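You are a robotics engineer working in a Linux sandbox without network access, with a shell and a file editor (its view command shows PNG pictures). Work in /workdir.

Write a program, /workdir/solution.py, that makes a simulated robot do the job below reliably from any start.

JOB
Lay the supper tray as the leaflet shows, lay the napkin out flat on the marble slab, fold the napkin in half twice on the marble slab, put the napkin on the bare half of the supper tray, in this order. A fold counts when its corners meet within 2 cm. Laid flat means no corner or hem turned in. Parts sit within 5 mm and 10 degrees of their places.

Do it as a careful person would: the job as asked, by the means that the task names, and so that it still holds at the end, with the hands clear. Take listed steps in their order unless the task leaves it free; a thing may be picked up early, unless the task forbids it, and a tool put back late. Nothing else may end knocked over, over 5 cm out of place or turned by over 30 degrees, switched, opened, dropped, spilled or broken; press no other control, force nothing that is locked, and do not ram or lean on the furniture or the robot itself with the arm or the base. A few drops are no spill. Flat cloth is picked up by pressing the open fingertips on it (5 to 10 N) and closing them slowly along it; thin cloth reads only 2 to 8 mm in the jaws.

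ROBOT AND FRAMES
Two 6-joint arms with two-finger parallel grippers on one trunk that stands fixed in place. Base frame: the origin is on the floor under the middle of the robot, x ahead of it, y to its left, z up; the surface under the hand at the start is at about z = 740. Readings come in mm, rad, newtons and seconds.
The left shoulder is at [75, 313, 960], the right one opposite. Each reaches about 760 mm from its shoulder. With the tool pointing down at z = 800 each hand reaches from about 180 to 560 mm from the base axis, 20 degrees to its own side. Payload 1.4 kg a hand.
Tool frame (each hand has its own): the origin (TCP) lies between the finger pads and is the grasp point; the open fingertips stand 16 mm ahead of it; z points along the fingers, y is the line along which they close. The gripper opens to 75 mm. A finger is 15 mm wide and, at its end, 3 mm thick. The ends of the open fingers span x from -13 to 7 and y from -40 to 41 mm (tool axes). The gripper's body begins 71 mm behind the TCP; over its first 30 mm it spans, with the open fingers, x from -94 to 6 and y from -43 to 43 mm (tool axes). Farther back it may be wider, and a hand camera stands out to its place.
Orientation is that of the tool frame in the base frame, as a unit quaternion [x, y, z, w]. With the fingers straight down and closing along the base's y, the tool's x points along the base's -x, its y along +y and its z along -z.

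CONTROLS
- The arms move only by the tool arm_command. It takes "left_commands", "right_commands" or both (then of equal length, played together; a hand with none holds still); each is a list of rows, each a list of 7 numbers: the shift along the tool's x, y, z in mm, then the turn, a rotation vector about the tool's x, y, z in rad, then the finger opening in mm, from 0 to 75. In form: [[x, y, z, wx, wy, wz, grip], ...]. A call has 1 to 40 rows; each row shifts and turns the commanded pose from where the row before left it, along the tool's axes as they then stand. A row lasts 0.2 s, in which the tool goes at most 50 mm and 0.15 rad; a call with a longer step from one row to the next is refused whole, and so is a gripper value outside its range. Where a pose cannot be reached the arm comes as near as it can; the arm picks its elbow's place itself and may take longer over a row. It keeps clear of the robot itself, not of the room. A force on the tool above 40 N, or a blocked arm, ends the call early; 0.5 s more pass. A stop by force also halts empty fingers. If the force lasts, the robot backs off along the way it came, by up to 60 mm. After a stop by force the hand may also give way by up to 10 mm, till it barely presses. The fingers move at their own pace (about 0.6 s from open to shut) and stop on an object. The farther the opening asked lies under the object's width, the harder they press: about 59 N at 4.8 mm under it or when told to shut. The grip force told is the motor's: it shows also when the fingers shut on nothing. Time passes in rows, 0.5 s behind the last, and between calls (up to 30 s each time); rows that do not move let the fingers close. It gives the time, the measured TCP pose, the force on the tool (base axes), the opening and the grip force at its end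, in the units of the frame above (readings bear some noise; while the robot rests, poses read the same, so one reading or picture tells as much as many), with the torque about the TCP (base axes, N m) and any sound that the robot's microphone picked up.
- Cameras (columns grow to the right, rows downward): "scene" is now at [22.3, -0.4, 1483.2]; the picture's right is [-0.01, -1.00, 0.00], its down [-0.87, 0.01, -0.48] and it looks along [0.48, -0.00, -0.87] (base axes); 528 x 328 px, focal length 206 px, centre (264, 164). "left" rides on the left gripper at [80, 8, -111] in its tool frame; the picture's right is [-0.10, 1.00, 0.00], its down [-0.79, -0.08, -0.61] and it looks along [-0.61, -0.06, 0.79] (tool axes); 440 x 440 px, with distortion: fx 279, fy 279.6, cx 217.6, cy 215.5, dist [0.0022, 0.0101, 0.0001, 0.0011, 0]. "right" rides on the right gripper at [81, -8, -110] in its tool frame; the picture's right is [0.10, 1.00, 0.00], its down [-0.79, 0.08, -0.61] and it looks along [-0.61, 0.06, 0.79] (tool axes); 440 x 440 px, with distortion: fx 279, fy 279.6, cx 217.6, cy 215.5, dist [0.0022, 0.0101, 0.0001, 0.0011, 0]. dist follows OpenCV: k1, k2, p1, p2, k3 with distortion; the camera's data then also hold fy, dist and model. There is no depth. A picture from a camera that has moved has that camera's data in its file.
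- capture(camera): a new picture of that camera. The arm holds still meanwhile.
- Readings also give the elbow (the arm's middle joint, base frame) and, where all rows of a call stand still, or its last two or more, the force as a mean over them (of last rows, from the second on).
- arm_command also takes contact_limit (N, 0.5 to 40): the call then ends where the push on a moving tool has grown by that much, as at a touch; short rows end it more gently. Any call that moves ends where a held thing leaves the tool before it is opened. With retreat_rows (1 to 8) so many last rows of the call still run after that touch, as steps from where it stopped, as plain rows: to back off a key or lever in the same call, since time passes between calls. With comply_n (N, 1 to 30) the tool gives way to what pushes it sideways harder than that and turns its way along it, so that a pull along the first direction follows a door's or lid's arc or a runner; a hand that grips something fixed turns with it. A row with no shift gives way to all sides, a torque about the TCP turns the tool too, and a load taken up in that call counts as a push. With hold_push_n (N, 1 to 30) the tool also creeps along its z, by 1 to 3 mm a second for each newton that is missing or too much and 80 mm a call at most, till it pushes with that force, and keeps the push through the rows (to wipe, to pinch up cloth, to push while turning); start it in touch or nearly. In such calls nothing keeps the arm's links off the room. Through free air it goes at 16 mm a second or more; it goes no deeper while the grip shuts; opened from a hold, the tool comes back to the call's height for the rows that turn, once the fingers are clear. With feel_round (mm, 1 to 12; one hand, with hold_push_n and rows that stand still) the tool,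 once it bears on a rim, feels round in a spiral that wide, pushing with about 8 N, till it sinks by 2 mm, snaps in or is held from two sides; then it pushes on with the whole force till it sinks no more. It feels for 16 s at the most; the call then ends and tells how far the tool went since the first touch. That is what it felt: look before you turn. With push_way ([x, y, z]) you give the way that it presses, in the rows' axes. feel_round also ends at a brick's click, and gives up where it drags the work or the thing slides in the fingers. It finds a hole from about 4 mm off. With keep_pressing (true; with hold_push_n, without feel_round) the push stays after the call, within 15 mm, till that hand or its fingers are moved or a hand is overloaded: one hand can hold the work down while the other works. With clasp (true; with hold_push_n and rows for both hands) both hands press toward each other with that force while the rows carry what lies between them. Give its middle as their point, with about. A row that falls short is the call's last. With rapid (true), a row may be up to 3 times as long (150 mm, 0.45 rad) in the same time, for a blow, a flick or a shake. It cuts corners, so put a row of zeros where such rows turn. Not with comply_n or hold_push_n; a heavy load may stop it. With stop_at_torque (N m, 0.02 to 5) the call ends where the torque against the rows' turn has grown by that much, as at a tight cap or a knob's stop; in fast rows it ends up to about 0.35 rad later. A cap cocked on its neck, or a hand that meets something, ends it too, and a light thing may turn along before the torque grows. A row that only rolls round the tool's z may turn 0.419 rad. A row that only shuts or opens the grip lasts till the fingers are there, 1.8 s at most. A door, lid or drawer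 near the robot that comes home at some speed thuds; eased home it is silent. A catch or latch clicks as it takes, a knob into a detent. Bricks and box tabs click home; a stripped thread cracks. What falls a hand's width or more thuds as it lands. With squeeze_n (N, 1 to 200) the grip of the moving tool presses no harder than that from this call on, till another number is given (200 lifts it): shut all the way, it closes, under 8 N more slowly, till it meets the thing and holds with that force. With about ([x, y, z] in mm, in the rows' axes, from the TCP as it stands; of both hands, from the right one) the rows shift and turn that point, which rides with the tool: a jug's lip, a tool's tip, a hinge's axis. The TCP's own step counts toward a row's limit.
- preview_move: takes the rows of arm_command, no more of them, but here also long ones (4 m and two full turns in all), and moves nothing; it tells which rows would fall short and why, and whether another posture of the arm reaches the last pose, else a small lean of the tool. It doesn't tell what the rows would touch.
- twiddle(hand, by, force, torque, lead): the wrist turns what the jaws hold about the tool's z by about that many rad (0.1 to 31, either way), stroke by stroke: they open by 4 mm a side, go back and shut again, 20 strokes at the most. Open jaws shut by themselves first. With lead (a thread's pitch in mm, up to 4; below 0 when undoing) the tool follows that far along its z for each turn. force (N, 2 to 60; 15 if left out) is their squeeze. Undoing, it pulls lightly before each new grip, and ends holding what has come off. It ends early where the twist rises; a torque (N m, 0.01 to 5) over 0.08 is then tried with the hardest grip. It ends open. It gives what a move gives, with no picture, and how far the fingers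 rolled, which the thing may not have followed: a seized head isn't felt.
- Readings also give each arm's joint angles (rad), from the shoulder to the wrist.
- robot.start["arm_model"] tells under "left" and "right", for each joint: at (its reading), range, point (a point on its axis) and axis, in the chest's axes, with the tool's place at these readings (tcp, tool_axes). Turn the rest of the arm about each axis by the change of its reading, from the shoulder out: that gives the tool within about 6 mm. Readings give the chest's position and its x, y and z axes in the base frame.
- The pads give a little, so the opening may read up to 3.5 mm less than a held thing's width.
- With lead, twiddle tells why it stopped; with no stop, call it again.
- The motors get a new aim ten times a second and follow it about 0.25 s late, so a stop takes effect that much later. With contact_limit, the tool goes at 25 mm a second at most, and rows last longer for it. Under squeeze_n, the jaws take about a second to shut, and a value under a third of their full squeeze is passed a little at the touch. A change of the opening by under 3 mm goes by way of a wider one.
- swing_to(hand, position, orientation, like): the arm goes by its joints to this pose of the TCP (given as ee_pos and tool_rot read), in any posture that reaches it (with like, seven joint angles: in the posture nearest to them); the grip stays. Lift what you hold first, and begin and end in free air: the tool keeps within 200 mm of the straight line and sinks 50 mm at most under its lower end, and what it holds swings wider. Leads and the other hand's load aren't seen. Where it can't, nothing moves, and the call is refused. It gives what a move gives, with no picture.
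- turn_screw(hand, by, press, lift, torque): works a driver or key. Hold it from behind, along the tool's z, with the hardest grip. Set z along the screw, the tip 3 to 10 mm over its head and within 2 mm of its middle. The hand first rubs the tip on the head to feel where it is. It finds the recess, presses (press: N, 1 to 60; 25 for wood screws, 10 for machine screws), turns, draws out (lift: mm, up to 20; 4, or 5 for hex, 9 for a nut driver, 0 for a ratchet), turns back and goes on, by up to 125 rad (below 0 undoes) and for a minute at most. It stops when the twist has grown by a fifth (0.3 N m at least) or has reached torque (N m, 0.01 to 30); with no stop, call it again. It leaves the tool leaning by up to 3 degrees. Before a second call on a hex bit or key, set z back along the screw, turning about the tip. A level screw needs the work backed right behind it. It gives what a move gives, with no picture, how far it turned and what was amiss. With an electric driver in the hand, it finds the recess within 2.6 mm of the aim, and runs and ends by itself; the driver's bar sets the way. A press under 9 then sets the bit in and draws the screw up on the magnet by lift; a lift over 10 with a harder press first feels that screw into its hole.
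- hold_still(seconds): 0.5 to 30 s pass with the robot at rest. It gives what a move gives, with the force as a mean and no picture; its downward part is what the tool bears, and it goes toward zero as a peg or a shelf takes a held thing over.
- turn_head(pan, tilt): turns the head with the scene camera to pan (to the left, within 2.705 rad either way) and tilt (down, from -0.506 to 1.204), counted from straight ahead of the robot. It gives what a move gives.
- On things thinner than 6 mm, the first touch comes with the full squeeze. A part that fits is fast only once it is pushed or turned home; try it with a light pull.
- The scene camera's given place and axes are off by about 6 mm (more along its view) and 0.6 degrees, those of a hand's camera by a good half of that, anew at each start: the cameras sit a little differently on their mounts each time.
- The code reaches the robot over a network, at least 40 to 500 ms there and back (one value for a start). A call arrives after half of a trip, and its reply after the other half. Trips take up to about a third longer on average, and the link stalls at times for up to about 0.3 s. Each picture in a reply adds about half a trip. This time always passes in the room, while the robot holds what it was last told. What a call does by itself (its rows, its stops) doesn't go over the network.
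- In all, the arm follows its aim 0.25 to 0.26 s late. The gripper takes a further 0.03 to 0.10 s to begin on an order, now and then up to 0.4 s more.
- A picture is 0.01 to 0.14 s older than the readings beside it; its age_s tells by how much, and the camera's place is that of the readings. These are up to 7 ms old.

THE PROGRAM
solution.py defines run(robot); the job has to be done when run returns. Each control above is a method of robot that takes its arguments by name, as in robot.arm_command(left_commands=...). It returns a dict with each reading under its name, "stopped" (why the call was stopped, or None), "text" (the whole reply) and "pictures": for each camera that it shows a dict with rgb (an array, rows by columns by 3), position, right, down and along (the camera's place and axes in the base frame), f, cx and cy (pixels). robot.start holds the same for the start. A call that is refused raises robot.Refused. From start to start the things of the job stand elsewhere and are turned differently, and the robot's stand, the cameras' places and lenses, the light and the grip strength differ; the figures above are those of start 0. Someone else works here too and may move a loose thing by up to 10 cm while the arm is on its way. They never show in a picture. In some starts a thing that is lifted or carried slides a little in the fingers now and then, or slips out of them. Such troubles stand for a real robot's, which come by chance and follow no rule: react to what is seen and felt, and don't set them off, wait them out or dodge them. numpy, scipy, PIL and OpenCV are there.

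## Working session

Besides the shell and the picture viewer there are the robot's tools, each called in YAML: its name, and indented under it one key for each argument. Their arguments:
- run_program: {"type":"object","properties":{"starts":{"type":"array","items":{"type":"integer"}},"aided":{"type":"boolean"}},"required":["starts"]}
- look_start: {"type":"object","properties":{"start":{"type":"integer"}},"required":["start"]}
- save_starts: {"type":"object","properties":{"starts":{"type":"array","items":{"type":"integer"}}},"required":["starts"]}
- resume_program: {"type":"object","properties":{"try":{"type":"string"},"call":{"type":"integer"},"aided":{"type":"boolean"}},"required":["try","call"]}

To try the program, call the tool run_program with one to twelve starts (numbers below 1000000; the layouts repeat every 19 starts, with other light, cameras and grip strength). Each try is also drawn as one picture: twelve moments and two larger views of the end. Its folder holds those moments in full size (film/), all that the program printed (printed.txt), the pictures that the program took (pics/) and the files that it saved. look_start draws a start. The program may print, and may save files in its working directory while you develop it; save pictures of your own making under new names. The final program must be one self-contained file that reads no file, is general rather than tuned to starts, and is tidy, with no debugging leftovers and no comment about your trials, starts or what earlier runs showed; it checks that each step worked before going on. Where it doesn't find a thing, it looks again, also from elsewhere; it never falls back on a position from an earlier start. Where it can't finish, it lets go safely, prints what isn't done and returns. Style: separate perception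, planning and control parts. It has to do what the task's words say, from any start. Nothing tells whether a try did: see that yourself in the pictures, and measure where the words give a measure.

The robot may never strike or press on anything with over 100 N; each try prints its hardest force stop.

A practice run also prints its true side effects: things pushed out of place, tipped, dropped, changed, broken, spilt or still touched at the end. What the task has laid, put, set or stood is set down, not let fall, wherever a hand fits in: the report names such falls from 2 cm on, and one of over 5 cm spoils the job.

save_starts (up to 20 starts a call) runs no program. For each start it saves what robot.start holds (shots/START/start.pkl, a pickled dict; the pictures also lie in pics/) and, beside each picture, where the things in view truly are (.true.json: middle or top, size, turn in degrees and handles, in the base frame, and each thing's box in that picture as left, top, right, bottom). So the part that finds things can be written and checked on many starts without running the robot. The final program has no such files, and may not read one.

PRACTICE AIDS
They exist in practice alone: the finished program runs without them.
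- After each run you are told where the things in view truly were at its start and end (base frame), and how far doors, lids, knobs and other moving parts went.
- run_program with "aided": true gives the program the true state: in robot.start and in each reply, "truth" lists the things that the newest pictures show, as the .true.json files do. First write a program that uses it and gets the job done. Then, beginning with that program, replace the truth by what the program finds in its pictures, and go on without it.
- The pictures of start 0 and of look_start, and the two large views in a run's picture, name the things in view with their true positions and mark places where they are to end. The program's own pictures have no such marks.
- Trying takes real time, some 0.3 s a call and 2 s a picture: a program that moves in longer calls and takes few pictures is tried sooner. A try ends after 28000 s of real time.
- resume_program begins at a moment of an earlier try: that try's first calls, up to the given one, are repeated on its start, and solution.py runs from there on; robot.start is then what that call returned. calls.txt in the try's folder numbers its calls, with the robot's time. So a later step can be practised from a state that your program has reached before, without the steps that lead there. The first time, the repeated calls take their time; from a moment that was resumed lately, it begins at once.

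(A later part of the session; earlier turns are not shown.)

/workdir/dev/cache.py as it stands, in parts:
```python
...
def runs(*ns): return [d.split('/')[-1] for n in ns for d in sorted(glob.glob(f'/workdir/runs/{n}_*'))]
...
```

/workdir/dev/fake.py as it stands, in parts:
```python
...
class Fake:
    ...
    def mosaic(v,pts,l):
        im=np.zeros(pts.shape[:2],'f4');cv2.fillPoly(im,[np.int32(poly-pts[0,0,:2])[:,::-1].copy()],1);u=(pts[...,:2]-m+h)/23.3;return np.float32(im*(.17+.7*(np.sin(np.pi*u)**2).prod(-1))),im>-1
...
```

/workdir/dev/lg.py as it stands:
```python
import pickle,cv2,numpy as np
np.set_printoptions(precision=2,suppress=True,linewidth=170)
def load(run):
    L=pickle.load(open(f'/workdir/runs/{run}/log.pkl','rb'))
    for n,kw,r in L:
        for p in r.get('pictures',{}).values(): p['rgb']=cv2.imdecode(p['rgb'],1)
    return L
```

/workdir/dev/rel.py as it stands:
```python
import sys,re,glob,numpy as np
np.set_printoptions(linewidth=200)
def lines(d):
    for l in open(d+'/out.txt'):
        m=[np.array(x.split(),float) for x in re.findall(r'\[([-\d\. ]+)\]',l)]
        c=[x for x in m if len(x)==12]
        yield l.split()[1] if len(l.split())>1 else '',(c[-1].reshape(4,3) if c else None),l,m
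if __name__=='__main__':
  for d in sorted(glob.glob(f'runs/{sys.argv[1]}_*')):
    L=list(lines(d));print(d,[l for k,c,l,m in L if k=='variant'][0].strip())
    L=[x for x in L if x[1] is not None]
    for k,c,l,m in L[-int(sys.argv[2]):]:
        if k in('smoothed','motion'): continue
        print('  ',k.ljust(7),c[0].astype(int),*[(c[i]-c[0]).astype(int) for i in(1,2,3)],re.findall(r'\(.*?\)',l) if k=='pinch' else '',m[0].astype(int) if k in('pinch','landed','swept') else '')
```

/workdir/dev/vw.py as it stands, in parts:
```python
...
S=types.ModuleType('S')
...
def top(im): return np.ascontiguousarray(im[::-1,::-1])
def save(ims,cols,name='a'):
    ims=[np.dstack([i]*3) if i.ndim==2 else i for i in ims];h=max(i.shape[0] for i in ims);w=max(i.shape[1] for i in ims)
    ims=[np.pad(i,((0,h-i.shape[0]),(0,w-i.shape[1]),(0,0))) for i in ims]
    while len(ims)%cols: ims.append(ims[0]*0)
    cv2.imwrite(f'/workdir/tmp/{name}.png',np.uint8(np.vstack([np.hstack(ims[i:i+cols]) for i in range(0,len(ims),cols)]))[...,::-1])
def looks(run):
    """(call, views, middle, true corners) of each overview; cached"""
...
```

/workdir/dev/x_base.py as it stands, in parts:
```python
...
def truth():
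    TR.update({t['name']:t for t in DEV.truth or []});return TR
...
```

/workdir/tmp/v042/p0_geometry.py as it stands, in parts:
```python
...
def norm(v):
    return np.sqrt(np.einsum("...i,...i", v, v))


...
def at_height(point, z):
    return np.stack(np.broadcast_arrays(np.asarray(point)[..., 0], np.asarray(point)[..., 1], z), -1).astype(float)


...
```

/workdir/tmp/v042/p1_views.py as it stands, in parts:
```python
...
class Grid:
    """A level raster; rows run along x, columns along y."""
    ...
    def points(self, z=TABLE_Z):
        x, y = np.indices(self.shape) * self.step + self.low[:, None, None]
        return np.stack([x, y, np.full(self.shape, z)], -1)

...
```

```bash
cd /workdir; for r in 049_start403 044_start212 048_start368 048_start363 049_start407 049_start413 049_start412; do echo $r; sed -n '/STAGE flat/,/STAGE fold1/p' runs/$r/out.txt | grep -v "STAGE\|LOOK\|risen" | cut -c1-190; done
```

```text
049_start403
294 pinch [(1.7, 93, 0), (1.7, 93, 30)] [266 370  13 278 126  13] [515 418   2 263 381  40 264 123  18 530 136  11] 0.89 780.0
294 ASIDE 6.0 29
297 watch [-1  6  5 14] [275 377 125 292 127 127] [425 405   2 273 387 150 292 114 129 432 123  11] 0.54 890.0
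300 watch [ 0  4  6 -3] [376 399  51 372 151  53] [437 406   2 374 409  77 372 137  54 426 127  11] 0.47 817.0
307 landed [421 396  20 398 148  19] -0.01 [441 407   2 418 404  46 400 132  15 425 127  11] 0.45 786.0
308 opened [441 407   2 439 379  30 416 139  16 425 127  11] 0.45 773.0
317 smoothed [436 405   2 364 405   8 456 150   3 421 123  10] 0.46 761.0
044_start212
120 SLIDE [30.4  3.4  0. ]
126 smoothed [538 428  10 263 434  15 251 144  11 521 156  19] 0.96 759.0
137 pinch [(1.5, 88, 0), (1.5, 88, 35)] [274 414  12 267 172  15] [525 430  10 275 423  34 267 151  18 511 157  19] 0.87 774.0
140 watch [ 3  4 -1 -8] [283 417 125 283 167 132] [427 418  10 283 425 145 288 154 119 416 149  19] 0.51 885.0
143 watch [2 3 0 3] [376 408  50 367 161  53] [426 418  10 377 416  71 374 143  46 416 149  19] 0.44 811.0
150 landed [406 415  15 400 169  21] -0.01 [432 422   4 407 423  36 411 155  12 415 149  19] 0.44 776.0
151 opened [431 420   9 427 395  23 414 149  11 415 149  19] 0.44 768.0
160 smoothed [428 419   8 351 421   8 457 176   5 419 143  12] 0.46 762.0
048_start368
110 pinch [(1.7, 94, 0), (1.7, 94, 40)] [259 406   9 281 161  10] [508 449   4 259 415  26 286 129  18 535 170   8] 0.89 766.0
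113 watch [ 3  0 -3 12] [269 412 125 296 161 128] [429 421   6 269 421 142 313 142 133 440 145   8] 0.54 882.0
116 watch [2 0 1 0] [374 425  48 375 174  49] [431 421   5 375 434  64 392 156  55 439 145   8] 0.46 804.0
123 landed [410 422  17 407 169  17] -0.01 [438 423   1 411 430  34 420 156  26 438 144   8] 0.45 774.0
124 opened [438 422   1 432 399  20 430 154  18 438 144   8] 0.45 767.0
132 smoothed [435 421   1 360 423   9 464 169   2 434 144   8] 0.46 760.0
048_start363
119 SLIDE [23.4 14.4  0. ]
124 smoothed [533 464   3 250 428  13 280 143   3 564 176   4] 0.97 753.0
137 pinch [(1.8, 96, 0), (1.8, 95, 45)] [266 418  12 291 182  13] [525 462   3 269 429  28 299 151  16 559 175   5] 0.9 768.0
140 watch [ 0  3 -1 -5] [276 422 126 304 181 132] [442 428   3 279 432 140 320 155 121 462 142   4] 0.55 881.0
143 watch [  1   1  -3 -16] [390 418  49 390 178  54] [441 428   3 392 427  64 408 152  44 463 142   4] 0.48 804.0
150 landed [424 414  16 422 173  16] -0.01 [441 429   4 426 421  31 439 145  15 466 141   5] 0.45 771.0
151 opened [441 428   3 448 408  26 453 154   9 466 141   4] 0.45 766.0
159 smoothed [440 428   3 456 422   1 475 147   5 460 139   6] 0.48 762.0
049_start407
320 pinch [(1.9, -89, 0), (1.9, 87, 15)] [265 264  10 261  20  13] [521 279   5 266 277  26 264   4  23 497   1  16] 0.88 770.0
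320 ASIDE 5.2 29
323 watch [-3  8 -1  1] [278 272 124 278  19 128] [428 286   5 280 284 134 280   5 136 409  11  14] 0.53 884.0
326 watch [-3  5 -3  1] [374 290  47 357  38  51] [439 288   5 375 302  57 361  24  61 402  15  14] 0.44 808.0
333 landed [419 290  15 380  40  20] 0.01 [453 290   5 419 302  25 384  24  29 402  16  13] 0.42 776.0
334 opened [453 292   3 426 302  24 386  29  38 402  17  13] 0.42 778.0
344 smoothed [451 292   1 457 284  36 364  33   2 409  14  11] 0.43 776.0
049_start413
343 SLIDE [26.5  5.   0. ]
349 smoothed [530 412   6 252 378  16 278  95   1 556 134  10] 0.96 756.0
362 pinch [(1.7, 97, 0), (2.0, 96, 40)] [264 368  13 291 127  16] [522 411   6 266 378  30 290 108  24 549 133  10] 0.91 773.0
362 ASIDE 6.1 29
365 watch [ 3  3 -3 13] [273 373 126 304 126 130] [441 381   5 273 382 140 303 108 136 454 105  10] 0.57 884.0
368 watch [1 1 2 0] [391 391  51 393 144  52] [444 381   6 392 399  67 393 124  59 453 106  10] 0.49 807.0
375 landed [424 387  17 427 136  20] -0.01 [446 382   6 425 395  33 423 119  28 453 106  10] 0.47 777.0
376 opened [447 382   4 449 394   3 458 120  26 453 106  10] 0.48 766.0
386 smoothed [460 386   1 459 398   1 474 120   1 447 104   9] 0.48 762.0
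049_start412
316 SLIDE [18.6  0.   0. ]
322 smoothed [532 398   1 249 376  13 270  86   1 547 118  10] 0.97 753.0
335 pinch [(1.6, 94, 0), (1.9, 94, 35)] [270 359  15 287 115  13] [521 396   1 267 372  33 287  95  28 537 116   9] 0.89 773.0
335 ASIDE 5.7 29
338 watch [  3   2  -2 -11] [276 365 126 302 116 130] [439 375   1 273 377 142 301  97 144 444  97   9] 0.56 884.0
341 watch [  5   2  -3 -11] [391 368  51 391 119  52] [439 374   1 387 380  68 391 100  67 444  97   9] 0.49 808.0
348 landed [426 368  18 426 121  19] -0.01 [440 375   1 422 380  34 427 101  35 445  96   9] 0.48 775.0
349 opened [440 375   1 444 379   1 456  97  19 447  96   8] 0.48 762.0
359 smoothed [445 377   1 448 381   1 462  93  10 452  93   5] 0.5 762.0
```

```bash
cd /workdir; cat dev/fr.py; ls runs/049_start403/pics | wc -l; python3 - <<'E'
import pickle,cv2,numpy as np
rows=[]
for r,a,b in(('049_start403',294,322),('048_start368',110,136),('049_start412',335,363)):
    L=[l for l in pickle.load(open(f'runs/{r}/log.pkl','rb')) if not l[0].startswith('note')]
    print([(j,list(L[j][2]['pictures'])) for j in range(a,b) if L[j][2]['pictures']])
E
```

```text
# fr.py NNN after_stage keyword k offset cols scale starts.. : raw pictures at the k-th log line with the keyword after a stage
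import sys;sys.path.insert(0,'/workdir/dev')
from vw import *
n,stage,key,k,off,cols,sc=sys.argv[1:8];ims=[]
for d in sorted(glob.glob(f'/workdir/runs/{n}_*')):
    r=d.split('/')[-1]
    if sys.argv[8:] and r[9:] not in sys.argv[8:]: continue
    try:
        t=open(d+'/out.txt').read().split('STAGE '+stage)[1].split('\n')[1:];c=[int(l.split()[0]) for l in t if key in l][int(k)]
        L=[l for l in pickle.load(open(d+'/log.pkl','rb')) if not l[0].startswith('note')]
    except Exception as e: continue
    p=[l for l in L[:c+1] if l[2]['pictures']][-1-int(off)];im=cv2.imdecode(list(p[2]['pictures'].values())[0]['rgb'],1)
    im=cv2.resize(im,None,fx=float(sc),fy=float(sc),interpolation=cv2.INTER_CUBIC);cv2.putText(im,r[9:],(3,16),0,.6,(0,255,0),2);ims.append(im)
save(ims,int(cols))
222
[(296, ['left']), (297, ['right']), (299, ['left']), (300, ['right']), (320, ['left'])]Traceback (most recent call last):
  File "<stdin>", line 4, in <module>
FileNotFoundError: [Errno 2] No such file or directory: 'runs/048_start368/log.pkl'
```

```bash
cd /workdir; df -h . | tail -1; ls runs/049_start403/pics | sed -n 150,175p | tr '\n' ' '; python3 - <<'E'
import pickle,cv2,numpy as np
rows=[]
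for r,a,b in(('049_start403',294,322),('044_start212',137,165),('049_start412',335,363)):
    L=[l for l in pickle.load(open(f'runs/{r}/log.pkl','rb')) if not l[0].startswith('note')]
    ims=[cv2.imdecode(list(L[j][2]['pictures'].values())[0]['rgb'],1) for j in range(a,b) if L[j][2]['pictures']]
    rows.append(np.hstack(ims[2:5]))
cv2.imwrite('tmp/a.png',np.vstack(rows)[...,::-1])
E
```

```text
/dev/vda        252G   14G   68G  18% /
239_right.png 242_right.json 242_right.png 246_right.json 246_right.png 248_right.json 248_right.png 252_left.json 252_left.png 254_left.json 254_left.png 265_left.json 265_left.png 267_left.json 267_left.png 299_left.json 299_left.png 301_left.json 301_left.png 327_left.json 327_left.png 329_left.json 329_left.png 331_left.json 331_left.png 341_left.json 
```

View /workdir/tmp/a.png

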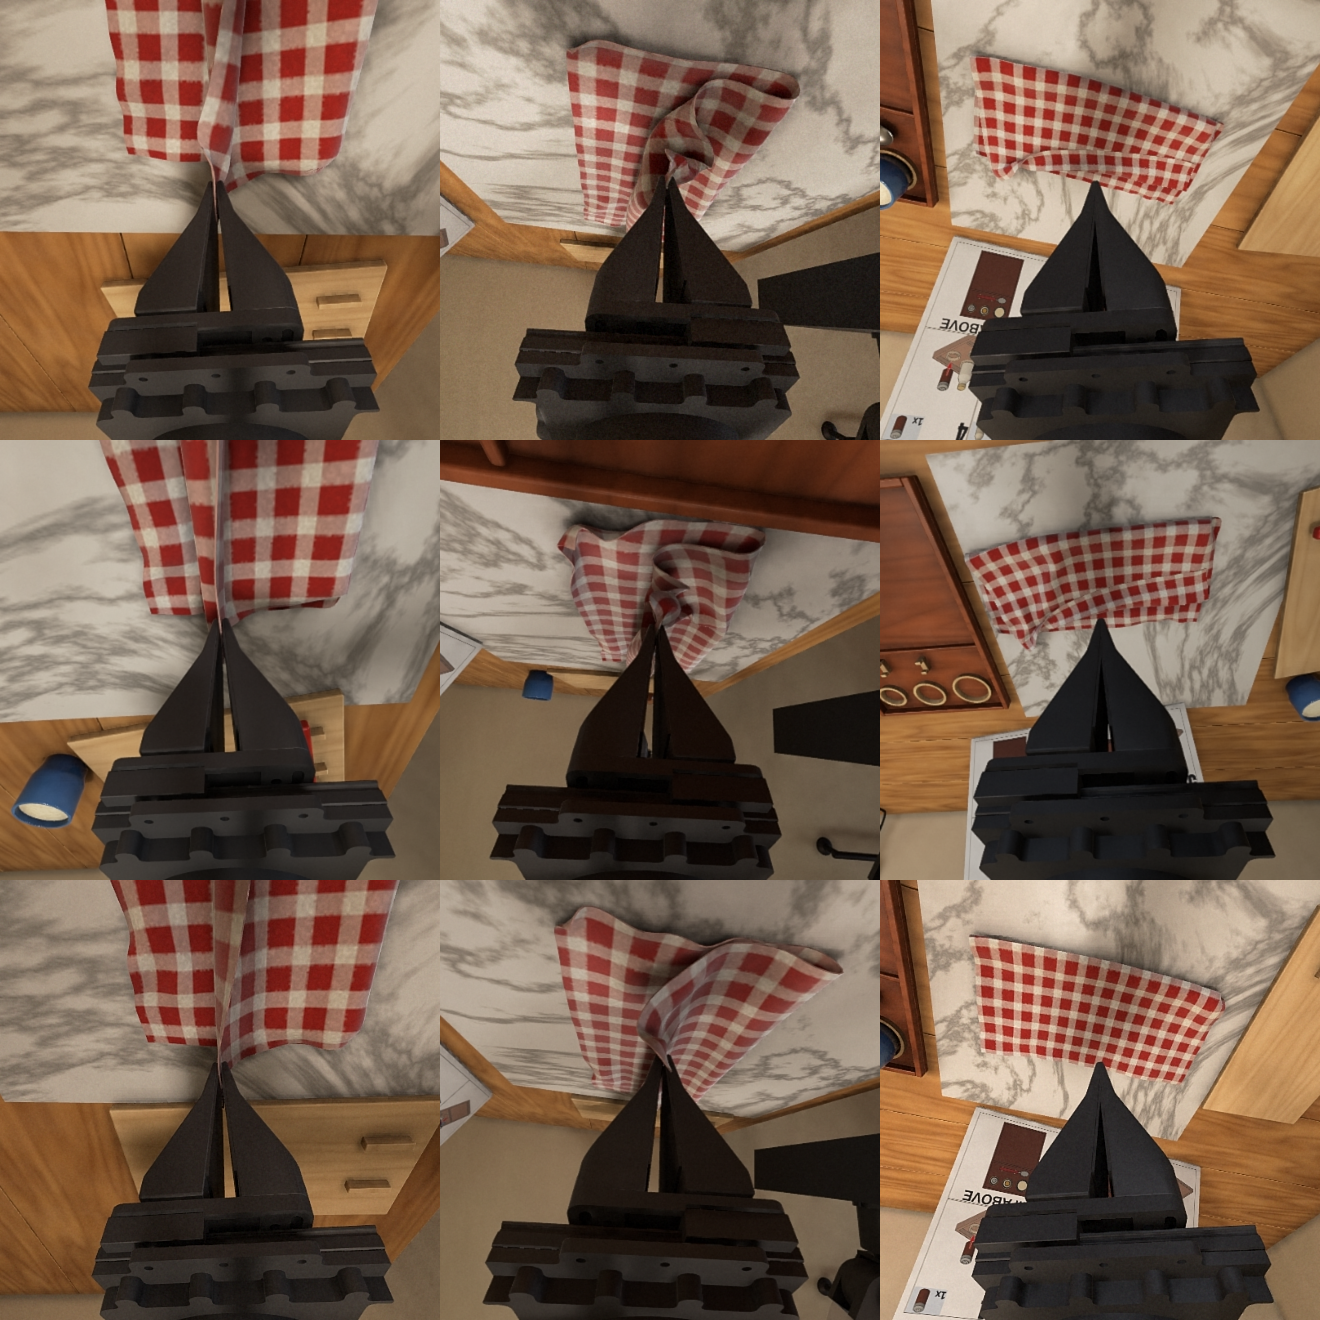

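```bash
cd /workdir; for n in 033 034 035 036 037 038 039 040 041 042 043 044 047 048; do f=$(ls -d runs/${n}_* | head -1)/solution.py; echo "$n $(ls -d runs/${n}_* | wc -l): $(grep -h '^NapkinWork.V\|^V=\|W.V=' $f | cut -c1-250)"; grep -h -A1 "hems, forward = self.fold" $f | tail -1 | cut -c30-200; done
```

```text
033 12: 
034 12: 
035 12: 
036 12:     n=ticket();H,W=setup(robot);P('variant',n);W.V=dict(bite1=(26,31)[n%2],dip2=(.5,2)[n//2%2],bite2=(32,36,40)[n//4%3])
     0.5, self.V['bite1'], (29, 33), 6, 62, 0, (16, 3))
037 1:     W.V=dict(dict(dip2=2,bite2=36,lean=1.1,z=18,stub=31,inset=72),**[{},dict(bite2=28),dict(dip2=.5),dict(lean=.5),dict(bite2=22),dict(lean=.8),dict(inset=55),dict(inset=88)][n])
     0.5, self.V['bite1'], (29, 33), 6, 62, 0, (16, 3))
038 1:     W.V=dict(dict(dip2=2,bite2=36,lean=1.1,z=18,stub=31,inset=72),**[{},dict(bite2=28),dict(dip2=.5),dict(lean=.5),dict(bite2=22),dict(lean=.8),dict(inset=55),dict(inset=88)][n])
     0.5, self.V['bite1'], (29, 33), 6, 62, 0, (16, 3))
039 1:     W.V=dict(dict(dip2=2,bite2=36,lean=1.1,z=18,stub=31,inset=72),**[{},dict(bite2=28),dict(dip2=.5),dict(lean=.5),dict(bite2=22),dict(lean=.8),dict(inset=55),dict(inset=88)][n])
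     0.5, self.V['bite1'], (29, 33), 6, 62, 0, (16, 3))
040 1:     W.V=dict(dict(dip2=2,bite2=36,lean=1.1,z=18,stub=31,inset=72),**[{},dict(bite2=28),dict(dip2=.5),dict(lean=.5),dict(bite2=22),dict(lean=.8),dict(inset=55),dict(inset=88)][n])
     0.5, self.V['bite1'], (29, 33), 6, 62, 0, (16, 3))
041 1:     W.V=dict(dict(dip2=2,bite2=36,lean=1.1,z=18,stub=31,inset=72),**[{},dict(bite2=28),dict(dip2=.5),dict(lean=.5),dict(bite2=22),dict(lean=.8),dict(inset=55),dict(inset=88)][n])
     0.5, self.V['bite1'], (29, 33), 6, 62, 0, (16, 3))
042 11: NapkinWork.V=dict(dip2=2,bite2=(28,34)[n%2],lean=1.1,z=18,stub=31,inset=72,move=((48,1),(40,0))[n//2%2])
     0.5, 28, (21, 34), 6, 62, 0, (16, 3))
043 12: NapkinWork.V=dict(bite1=(28,32)[n%2],bite2=(34,38)[n//2%2],inset=76,undip=(-3,-1.5)[n//2%2])
     drag=92, bite=self.V['bite1'], dip=0.5, stubs=(18, 33), aside=2, lean=0)
044 12: NapkinWork.V=dict(bite1=29,bite2=(31,34)[n%2],inset=76,z2=(18,25)[n//2%2])
     drag=92, bite=self.V['bite1'], dip=0.5, stubs=(20, 35), aside=4, height=17, lean=0)
047 12: NapkinWork.V=dict(fence=n%2,z2=(25,31)[n//2%2])
     drag=92, bite=29, dip=0.5, stubs=(19, 42), aside=0, height=17, lean=0)
048 12: 
     drag=92, bite=29, dip=0.5, stubs=(19, 35), aside=4, height=17, lean=0)
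```

```bash
cd /workdir; cat > dev/t_rw.py <<'E'
# t_rw.py watch_no cam x0 y0 x1 y1 scale cols runs..
import sys;sys.path.insert(0,'/workdir/dev')
from vw import *
from rel import lines
w,cam=int(sys.argv[1]),sys.argv[2];x0,y0,x1,y1=map(int,sys.argv[3:7]);sc=float(sys.argv[7]);R=[]
for n in sys.argv[9:]:
  for d in sorted(glob.glob(f'/workdir/runs/{n}_*')):
    I=None;W=[];e=None
    for k,c,l,m in lines(d):
        if c is not None: C=c
        if k=='STAGE' and 'flat' in l and I is None: I=np.argsort(np.arctan2(*(C-C.mean(0))[:,1::-1].T)%(2*np.pi));continue
        if I is None: continue
        if k=='watch': W.append(int(l.split()[0]))
        if k=='STAGE' and 'fold1' in l: c=C[I];e=(c[2]-c[3])[0],(c[1]-c[0])[0];break
    if e is None: continue
    L=[l for l in pickle.load(open(d+'/log.pkl','rb')) if not l[0].startswith('note')]
    p=[l for l in L[:W[w]+1] if cam in l[2]['pictures']][-1];im=cv2.imdecode(p[2]['pictures'][cam]['rgb'],1)[y0:y1,x0:x1]
    im=cv2.resize(im,None,fx=sc,fy=sc,interpolation=cv2.INTER_CUBIC);im=np.uint8(255*(im/255)**.75);cv2.putText(im,f'{d[23:]} R{e[0]:.0f} L{e[1]:.0f}',(3,16),0,.6,(0,255,0),2);R.append((e[0],len(R),im))
save([r[2] for r in sorted(R)],int(sys.argv[8]))
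E
python3 dev/t_rw.py 1 right 100 20 400 250 1 5 044 049
```

```text
(no output)
```

View /workdir/tmp/a.png

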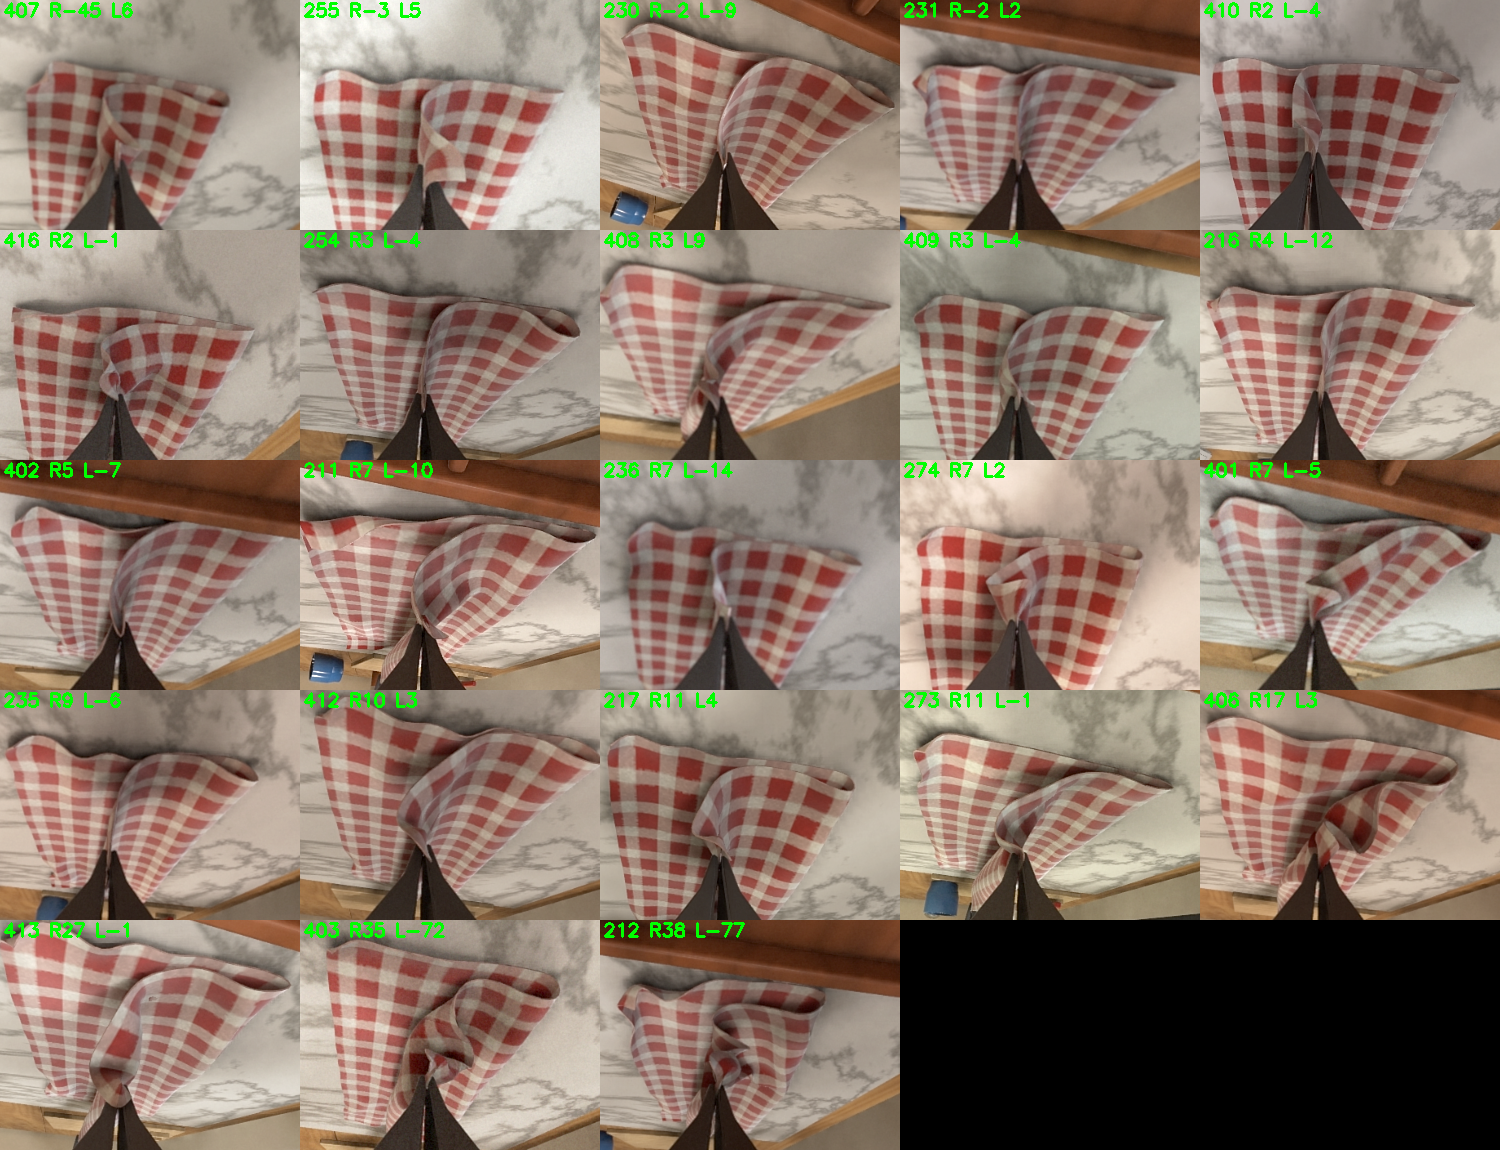

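```bash
cd /workdir; cat > dev/t_f2.py <<'E'
import sys,glob,re,numpy as np
sys.path.insert(0,'/workdir/dev')
from rel import lines
f=lambda v:''.join(f'{x:5.0f}' for x in v)
R=[]
for n in sys.argv[1:]:
  for d in sorted(glob.glob(f'/workdir/runs/{n}_*')):
    I=None;e={};W=[];steps=''
    for k,c,l,m in lines(d):
        if c is not None: C=c
        if k=='STEP': steps+=l.split()[2][0]
        if k=='STAGE' and 'flat' in l and I is None: I=np.argsort(np.arctan2(*(C-C.mean(0))[:,1::-1].T)%(2*np.pi));e['flat']=C[I];continue
        if k=='pinch' and I is None: lay=re.findall(r'\((.*?)\)',l)[-1]
        if I is None: continue
        c=C[I]
        if k=='LOOK' and 'landed' not in e: e['flat']=c
        if k=='pinch': e['p']=[[float(v) for v in x.split(',')] for x in re.findall(r'\((.*?)\)',l)];W=[]
        if k in('pinch','watch','landed'): e[k]=c,[x for x in m if len(x)==6][0].reshape(2,3)
        if k=='watch': W.append(e[k])
        if k=='STAGE' and 'fold1' in l: e['end']=c;break
    if 'end' not in e or 'landed' not in e: continue
    o=[]
    for h,(a,b) in enumerate(((1,0),(2,3))):
        def fw(c): y=(c[0]-c[3])*[1,1,0];y/=np.linalg.norm(y);return np.cross(y,[0,0,1])
        g=lambda w:(w[0][b]-w[1][h])@fw(w[0]);err=(e['end'][a]-e['end'][b])@fw(e['end'])
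        o+=[err+g(e['landed']),g(e['pinch']),g(W[0]),W[0][1][h][2],e['p'][h][2]]
    R.append((o[5],f"{d[14:17]}{d[23:]} {f(o[:4])} | {f(o[5:])} | {np.linalg.norm(np.diff(e['pinch'][1],axis=0)):.0f} {np.linalg.norm(np.diff(W[0][1],axis=0)):.0f} {steps} {lay}"))
print('    L: stored pinch w1 z | R: stored pinch w1 z tilt | dist')
for r in sorted(R): print(r[1])
E
python3 dev/t_f2.py 043 044 047 048 049
```

```text
Traceback (most recent call last):
  File "/workdir/dev/t_f2.py", line 18, in <module>
    if k in('pinch','watch','landed'): e[k]=c,[x for x in m if len(x)==6][0].reshape(2,3)
                                              ~~~~~~~~~~~~~~~~~~~~~~~~~~~^^^
IndexError: list index out of range
```

```bash
cd /workdir; sed -i "s/if k in('pinch','watch','landed'): e\[k\]/if k in('pinch','watch','landed') and any(len(x)==6 for x in m): e[k]/" dev/t_f2.py; python3 dev/t_f2.py 043 044 047 048 049
```

```text
    L: stored pinch w1 z | R: stored pinch w1 z tilt | dist
043192  -213   18   18  126 |  -393 -230 -231  130   29 | 251 252 dssisi 1.4, -26, -9
049407    41  254  149  124 |   -21  237  131  128   15 | 244 253 dsss 1.9, -43, 0
043193    30  254  159  124 |    20  262  168  129   29 | 245 250 dsttsst 2.6, 58, 14
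044231    28  246  157  126 |    21  250  144  128   34 | 250 257 dss 1.7, -36, -9
047331    11  260  168  126 |    23  256  156  128   10 | 237 254 dss 2.1, 57, 15
048350    29  264  169  126 |    24  259  165  127   15 | 239 255 dsst 1.6, -8, -9
043198    24  258  170  126 |    25  255  163  127   14 | 245 261 dsssi 1.8, -22, -4
048364    25  260  164  125 |    26  253  145  129   35 | 244 250 dssi 1.6, -34, -9
043179  -216  261  197  127 |    26  257  164  126    0 | 248 264 dssi 1.6, -12, -9
047330    14  263  172  124 |    27  254  160  128   35 | 246 256 dssi 1.3, -54, -19
049408    29  250  157  123 |    28  253  144  129   39 | 241 246 dssi 1.7, 40, 15
049412    17  253  163  126 |    29  250  142  130   35 | 245 250 dssi 1.6, -18, -4
044255    31  251  160  127 |    29  250  151  127    9 | 243 252 dsstt 1.9, -19, -4
044230    20  268  175  123 |    29  263  159  129   44 | 247 258 dssi 1.5, -23, -10
049416    18  257  163  126 |    30  254  149  124   15 | 251 256 dssi 1.8, -32, -4
049410    22  259  153  124 |    31  259  167  124   10 | 242 250 dssi 7.0, -34, -5
049409    18  258  174  124 |    31  255  161  127   20 | 247 255 dssi 1.6, -52, 0
044216    17  265  171  125 |    33  250  153  128   29 | 240 251 dsst 1.8, -39, -14
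047311    27  264  169  125 |    33  258  153  130   40 | 244 251 dssi 1.6, -44, -4
044254    25  253  167  123 |    34  261  158  128   34 | 250 258 dssi 1.7, -42, -9
049402    15  261  168  124 |    34  254  155  126   34 | 244 255 dssi 1.8, -37, -9
048345    20  261  172  124 |    34  254  152  128   45 | 239 250 dssi 1.6, -34, -4
044235    22  255  165  125 |    35  255  150  131   34 | 250 258 dss 1.8, 46, 15
044274    32  254  169  125 |    35  252  153  127    5 | 244 252 dss 1.8, -27, -4
049401    22  261  167  124 |    35  259  153  126   40 | 238 244 dsssi 1.6, -32, -4
048387    27  261  169  125 |    36  259  152  129   40 | 246 253 dss 1.6, -41, -9
047288    21  258  164  127 |    36  262  157  129   34 | 243 247 dssi 1.7, -42, -9
047293    28  260  174  122 |    36  258  159  126   10 | 241 255 dssi 1.6, -26, -4
044236    17  262  177  122 |    37  258  166  128   15 | 247 258 dssi 2.4, -20, -4
044211    21  265  175  124 |    39  259  152  132   40 | 242 247 dss 1.7, -25, -9
048388    18  254  177  127 |    39  250  152  126   15 | 244 251 dss 1.2, -43, -5
048369    15  256  171  126 |    39  255  156  127   15 | 243 253 dssi 1.8, -9, -9
043197    35  253  163  123 |    39  250  148  128   30 | 245 256 dssi 2.0, 56, 14
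048349    33  254  161  125 |    39  254  155  128   35 | 248 253 dssi 1.6, 44, 14
047325    24  261  173  123 |    40  255  159  127   35 | 241 257 dssss 1.5, -42, -4
044273    20  254  172  123 |    40  252  141  128   39 | 250 256 dssi 1.8, -43, -4
043160  -209  260  196  126 |    40  253  174  127    0 | 245 266 dsss 1.6, -22, -5
043159    28  256  163  124 |    43  262  158  128   40 | 248 256 dssi 2.1, -44, -10
044217    30  247  160  125 |    45  255  151  127   15 | 243 250 dssi 1.6, -29, -4
043155    18  267  168  125 |    47  264  159  129   35 | 251 259 dsss 1.8, -14, -19
043173    24  264  164  124 |    47  245  142  126    5 | 244 252 dssssi 1.6, -43, -4
048344    21  264  172  125 |    48  262  158  130   45 | 245 250 dssi 1.8, -32, -9
048382    24  265  172  126 |    49  262  162  126   39 | 248 254 dcssi 1.4, -34, -9
043178    29  256  165  126 |    51  253  151  127   39 | 247 257 dsssi 1.8, -42, -9
047287    35  266  168  125 |    51  261  163  129   34 | 233 244 dssiisiisiis 1.6, 78, 10
047306    30  265  167  123 |    51  259  161  128   35 | 239 248 dssi 1.7, -42, -4
043154    34  265  168  124 |    51  265  152  131   45 | 252 257 dssi 1.7, -36, -9
049413    20  261  168  126 |    51  257  149  130   40 | 243 249 dssi 1.7, -34, -4
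044212   -52  250  144  125 |    53  244  134  132   35 | 242 250 dsts 1.5, 60, 20
047326    38  255  152  123 |    54  262  147  128   40 | 248 258 dss 1.8, -43, -9
049406    22  259  169  125 |    55  259  150  129   34 | 241 249 dssi 1.5, -47, -9
048363    34  262  166  126 |    57  265  155  132   45 | 237 243 dssi 1.5, -34, -9
047292    26  254  166  125 |    58  256  150  128   45 | 241 248 dss 1.6, -45, -4
048368   -47  252  160  125 |    61  254  143  128   40 | 246 252 dss 1.7, -51, -9
048383    32  255  159  126 |    61  257  149  130   40 | 238 244 dssi 1.8, -43, -9
049403   -53  251  151  125 |    62  252  140  127   30 | 244 251 dss 1.7, -35, -9
043174    27  257  152  124 |    67  254  145  130   40 | 246 255 dssi 2.2, -45, -9
047312    31  250  172  124 |    74  263  169  129   10 | 255 262 dsssiisi 1.8, -30, -9
047307    24  254  162  126 |    81  259  157  130   40 | 252 258 dssi 1.3, -34, -9
```

```bash
cd /workdir; cat dev/vw.py dev/cache.py dev/sv.py; sed -n '/^class View/,/^class Calib/p' dev/p1_views.py | head -130
```

```text
# offline: calibrated Views of a run
import sys,pickle,importlib,types;sys.path.insert(0,'/workdir/dev')
from lg import *
import glob,os
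S=types.ModuleType('S')
exec(compile(''.join(open(f).read() for f in sorted(glob.glob('/workdir/dev/p[0-9]*.py'))),'S','exec'),S.__dict__)
S.P=lambda *a:print(*a,end=' ')
def views(run,base=None):
    L=load(run);B=load(base) if base else L
    M={s:S.ArmModel(B[0][2],s) for s in('left','right')};er=[kw for n,kw,r in B if n=='note:models'][-1]
    old=len(er['left']['errors'])<22
    for s in M: M[s].errors=M[s].errors if old else er[s]['errors']
    V={};i=-1;T={}
    for n,kw,r in L:
        if n.startswith('note'): continue
        i+=1;T={**T,**{t['name']:t for t in r.get('truth') or []}}
        if n=='capture' and kw['camera']!='scene':
            s=kw['camera'];v=V[i]=S.View(r['pictures'][s],M[s],np.array(last[s+'_joint angles'])[S.JOINTS],last[s+'_opening']);v.truth=T
        elif 'left_joint angles' in r: last=r
    for s in M: M[s].white=S.find_white([V[k] for k in V if k<=37 and V[k].model.side==s])
    cf=f'/workdir/tmp/e_{run}.pkl'
    if old and os.path.exists(cf):
        for s,e in pickle.load(open(cf,'rb')).items(): M[s].errors=e
        for w in V.values(): w.locate()
    elif old:
        W=[V[k] for k in V if k<=37];cal=S.Calibration(M.values())
        for w in W: cal.add(w)
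        for m in M.values(): cal.tips[m.side]=S.find_fingertips([w for w in W if w.model is m and w.opening>70])
        cal.solve();tb=S.Table(W);cal.decks=[tb.board,S.Box(tb.tray.middle-[0,0,7],[160,105,4],tb.tray.axes)];cal.solve((2,1.2,.8,.6,.6,.6))
        for w in V.values(): w.locate()
        pickle.dump({s:M[s].errors for s in M},open(cf,'wb'))
    return V
def top(im): return np.ascontiguousarray(im[::-1,::-1])
def save(ims,cols,name='a'):
    ims=[np.dstack([i]*3) if i.ndim==2 else i for i in ims];h=max(i.shape[0] for i in ims);w=max(i.shape[1] for i in ims)
    ims=[np.pad(i,((0,h-i.shape[0]),(0,w-i.shape[1]),(0,0))) for i in ims]
    while len(ims)%cols: ims.append(ims[0]*0)
    cv2.imwrite(f'/workdir/tmp/{name}.png',np.uint8(np.vstack([np.hstack(ims[i:i+cols]) for i in range(0,len(ims),cols)]))[...,::-1])
def looks(run):
    """(call, views, middle, true corners) of each overview; cached"""
    L=load(run);V=views(run);i=-1;out=[]
    for n,kw,r in L:
        if not n.startswith('note'): i+=1
        if n=='note:napkin':
            vs=[V[k] for k in sorted(V) if k<=i][-kw['count']:];out.append((i,vs,out[-1][2] if kw['slab'] is None else kw['slab'],np.array(vs[-1].truth['napkin']['own_corners']),vs[-1].truth['napkin']['lies_open']))
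    return out
# cached overview mosaics: (run, call, stage, Napkin-like data, true corners, open)
import sys;sys.path.insert(0,'/workdir/dev')
from vw import *
class FarTray:
    def distance(s,p): return np.full(p.shape[:-1],99.)
def overviews(run):
    f=f'/workdir/tmp/o_{run}.pkl'
    if not os.path.exists(f):
        out=[]
        for i,vs,m,C,o in looks(run):
            g=S.Grid(m-260,m+260);pts=g.points(m[2]+3);red,seen=S.mosaic(vs,pts,lambda v:v.redness);rgb=np.uint8(S.mosaic(vs,pts,lambda v:v.rgb)[0])
            out.append(dict(run=run,call=i,m=m,C=C,open=o,red=np.float16(red),seen=seen,rgb=cv2.imencode('.jpg',rgb)[1],tray=np.array(vs[-1].truth['supper tray']['centre']),eye=[v.place for v in vs]))
        pickle.dump(out,open(f,'wb'))
    O=pickle.load(open(f,'rb'));st={int(l.split()[0]):l.split()[2] for l in open(f'/workdir/runs/{run}/out.txt') if ' STAGE ' in l}
    for o in O: o['stage']=st.get(o['call'],'')
    return O
def napkin(o):
    L=np.log(S.blur(cv2.imdecode(o['rgb'],1),.7)+6);y=L@[0,2,-2];m=o['seen']&(np.abs(o['red'])<.1)&(L[...,1]>4.6)
    it=iter([np.float32(o['red']),y-np.percentile(y[m],15)-.02]);keep=S.mosaic;S.mosaic=lambda *a:(next(it),o['seen'])
    try: return S.Napkin([],o['m'],S.Box(o['tray'],[170,115,11]))
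    finally: S.mosaic=keep
def runs(*ns): return [d.split('/')[-1] for n in ns for d in sorted(glob.glob(f'/workdir/runs/{n}_*'))]
if __name__=='__main__':
    for r in runs(*sys.argv[1:]): overviews(r)
# sv.py NNN stage[:k] half_x half_y zoom cols [starts] : overviews at a stage with true corners
from cache import *
n,st=sys.argv[1:3];hx,hy=map(int,sys.argv[3:5]);z=float(sys.argv[5]);ims=[]
for r in runs(n):
    if sys.argv[7:] and r[9:] not in sys.argv[7:]: continue
    if not os.path.exists(f'/workdir/runs/{r}/log.pkl'): continue
    A=overviews(r);fl=[o for o in A if o['stage']=='flat']
    if not fl: continue
    C=fl[0]['C'];I=np.argsort(S.heading(C-C.mean(0))%(2*np.pi));N=napkin(fl[0]);W=np.array([N.weave.place(c) for c in N.weave.corners])
    off=((W[2]-C[I[0]])+(W[0]-C[I[2]]))/2;off[2]=0
    for s in st.split(','):
        O=[o for o in A if o['stage']==s.split(':')[0]]
        if not O: continue
        o=O[int((s+':0').split(':')[1])];im=cv2.imdecode(o['rgb'],1);im=cv2.resize(top(im[260-hx:260+hx,260-hy:260+hy]),None,fx=z,fy=z,interpolation=cv2.INTER_CUBIC)
        for nm,c,col in zip('ABCD',o['C'][I],[(0,0,255),(0,160,0),(0,0,0),(255,0,255)]):
            c=c+off;e=o['eye'][0];c=e+(c-e)*(o['m'][2]+3-e[2])/(c[2]-e[2]);p=tuple(np.int32((np.array([hx,hy])-(c-o['m'])[:2])[::-1]*z).tolist());cv2.circle(im,p,2,col,-1);cv2.putText(im,nm,(p[0]+2,p[1]-2),0,.35,col)
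        cv2.putText(im,r[9:],(3,im.shape[0]-4),0,.5,(0,0,255));ims.append(im)
save(ims,int(sys.argv[6]))
class View:
    """A hand camera's picture and where it was taken from."""

    # warmth = log(R / B) and redness = log(R B / G^2) beside those of the marble, and the spread of each
    COLOURS = {"white": (0.04, -0.02, 0.13, 0.05), "pale": (0.44, -0.11, 0.09, 0.045), "wood": (0.77, -0.16, 0.1, 0.05),
               "tray": (0.8, 0.18, 0.14, 0.055), "brown": (1.3, 0, 0.19, 0.12), "red": (1.25, 0.9, 0.3, 0.2),
               "gold": (1.55, -0.95, 0.35, 0.22), "blue": (-0.75, 0.05, 0.3, 0.15)}

    def __init__(self, picture, model, q, opening):
        self.rgb = np.ascontiguousarray(picture["rgb"])
        self.matrix = np.array([[picture["f"], 0, picture["cx"]],
                                [0, picture.get("fy", picture["f"]), picture["cy"]], [0, 0, 1]])
        self.dist = np.array(picture.get("dist", np.zeros(5)), float)
        self.model, self.q, self.opening = model, q, opening
        self.slack = np.zeros(6)
        self.locate()
        logs = np.log(blur(self.rgb, 0.7) + 6)
        self.warmth, self.redness = logs @ np.float32([1, 0, -1]), logs @ np.float32([1, -2, 1])

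    def locate(self):
        self.tool = self.model.pose(self.q + self.slack)
        self.place, self.axes = self.model.camera(self.q + self.slack)

    def shift(self, offset):
        self.place, self.tool = self.place + offset, (self.tool[0] + offset, self.tool[1])

    def project(self, points):
        return self.pixels((np.asarray(points) - self.place) @ self.axes)

    def pixels(self, local):
        depth = np.maximum(local[..., 2], 1.0)
        x, y = local[..., 0] / depth, local[..., 1] / depth
        k1, k2, p1, p2 = self.dist[:4]
        r2 = x * x + y * y
        near = r2 < 4
        radial = 1 + near * (k1 * r2 + k2 * r2 * r2)
        u = x * radial + near * (2 * p1 * x * y + p2 * (r2 + 2 * x * x))
        v = y * radial + near * (p1 * (r2 + 2 * y * y) + 2 * p2 * x * y)
        return np.stack([u, v], -1) * self.matrix.diagonal()[:2] + self.matrix[:2, 2]

    def local_rays(self, pixels):
        flat = cv2.undistortPoints(np.array(pixels, float).reshape(-1, 1, 2), self.matrix, self.dist)
        return np.c_[flat.reshape(-1, 2), np.ones(len(flat))].reshape(np.shape(pixels)[:-1] + (3,))

    def on_level(self, pixels, z=TABLE_Z):
        rays = self.local_rays(pixels) @ self.axes.T
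        return self.place + rays * ((z - self.place[2]) / np.minimum(rays[..., 2:], -1e-3))

    @cached_property
    def shows(self):
        """For each colour, how likely each pixel is of it."""
        warmth, redness = self.warmth - self.model.white[0], self.redness - self.model.white[1]
        odds = np.float32([(1 + ((warmth - w) / dw) ** 2 / 4 + ((redness - r) / dr) ** 2 / 4) ** -3
                           for w, r, dw, dr in self.COLOURS.values()])
        shares = dict(zip(self.COLOURS, odds / odds.sum(0)))
        lit = np.clip(blur(self.rgb[..., 1], 0.7) / 30 - 1, 0, 1)
        shares["blue"] += 0.5 * (1 - lit) * shares["white"]
        shares["white"] *= lit
        shares["glossy"] = shares["white"] + 0.6 * shares["pale"] + 0.3 * shares["wood"]     # it mirrors the wood
        shares["brown"] += shares["tray"] * np.clip(1 - 3 * cv2.blur(shares["tray"], (91, 91)), 0, 0.8)    # unless it is the tray
        return shares

    @cached_property
    def clear(self):
        return self.free(4)

    def free(self, margin=2):
        """1 where the picture shows something else than the own gripper."""
        mask = np.zeros(self.rgb.shape[:2], np.uint8)
        for hull in hand_hulls(self.opening):
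            pixels = self.project(hull @ self.tool[1].T + self.tool[0])
            cv2.fillConvexPoly(mask, cv2.convexHull(np.int32(np.round(pixels))), 1)
        return 1 - cv2.dilate(mask, disc(margin))


def mosaic(views, points, layer):
    """A layer's values at the points, each from the view that sees it best, and which points are seen at all."""
    values, best = 0.0, np.zeros(points.shape[:-1])
    for view in views:
        pixels, rays = view.project(points), view.place - points
        merit = (sample(np.float32(view.free(8)), pixels) > 0.99) * rays[..., 2] ** 2 / norm(rays) ** 3
        more = sample(layer(view), pixels)
        values = np.where((merit > best).reshape(best.shape + (1,) * (more.ndim - best.ndim)), more, values)
        best = np.maximum(best, merit)
    return values, best > 0


def find_white(views):
    """Warmth and redness that the marble has for this camera."""
    tints = np.concatenate([np.dstack([v.warmth, v.redness])[(v.clear > 0) & (v.rgb[..., 1] > 100)] for v in views])
    white = np.array([0.17, -0.03])
    for width in (0.2, 0.12, 0.08):
        white = np.median(tints[(np.abs(tints - white) < width).all(1)], 0)
    return np.float32(white)


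def find_fingertips(views):
    """Pixels of the two open fingertips: the fingers stay dark while the background changes."""
    zoom = 4
    bright = np.max([blur(v.rgb[..., 0], 0.6) for v in views], 0)
    view, tips = views[0], []
    for side in (-1, 1):
        tip = (FINGERTIP + [0, view.opening / 2, 0]) * [1, side, 1]
        left, top = np.int32(view.project(view.tool[0] + view.tool[1] @ tip)) - 30
        patch = cv2.resize(bright[top:top + 80, left:left + 60], None, fx=zoom, fy=zoom, interpolation=cv2.INTER_CUBIC)
        labels, _ = ndimage.label(patch < (np.percentile(patch, 4) + np.percentile(patch, 65)) / 2)
        rows, columns = np.nonzero(labels == np.bincount(labels[-1], minlength=2)[1:].argmax() + 1)
        if len(rows) > 1000 and rows.min() > 0:
            pixel = np.array([columns[rows < rows.min() + 10].mean() + 0.5, rows.min()]) / zoom - 0.5
            tips.append((tip, view.local_rays(pixel + [left, top])))
    return tips


class Calibration:
```

```bash
cd /workdir
cat > dev/t_on.py <<'E'
# cache of on-tray looks
from vw import *
out=[]
for n in sys.argv[1:]:
  for d in sorted(glob.glob(f'/workdir/runs/{n}_*')):
    r=d.split('/')[-1];st=[int(l.split()[0]) for l in open(d+'/out.txt') if 'STAGE tray' in l]
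    if not st or not os.path.exists(d+'/log.pkl'): continue
    for i,vs,m,C,o in looks(r):
        if i!=st[0]: continue
        t=np.array(vs[-1].truth['supper tray']['centre']);m=S.at_height(t+[-64,0,0],746);g=S.Grid(m-200,m+200);pts=g.points(750)
        red,seen=S.mosaic(vs,pts,lambda v:v.redness-v.model.white[1]);warm=S.mosaic(vs,pts,lambda v:v.warmth-v.model.white[0])[0]
        out.append(dict(run=r,m=m,C=C,red=np.float32(red),warm=np.float32(warm),seen=seen,rgb=np.uint8(S.mosaic(vs,pts,lambda v:v.rgb)[0]),tray=t))
pickle.dump(out,open('/workdir/tmp/on.pkl','wb'))
E
cd dev; time python3 t_on.py 042 049; python3 - <<'E'
from vw import *
O=pickle.load(open('/workdir/tmp/on.pkl','rb'));ims=[]
for o in O:
    if o['run'][9:] in('402','410','412','408','403','409'):
        c=slice(50,350);ims+=[top(o['rgb'][c,c]),top(np.clip(o['red'][c,c]*255+30,0,255)),top(np.clip((o['warm']-o['red'])[c,c]*255+60,0,255))]
save(ims,6)
E
```

```text
real	0m35.840s
user	0m34.081s
sys	0m1.048s
```

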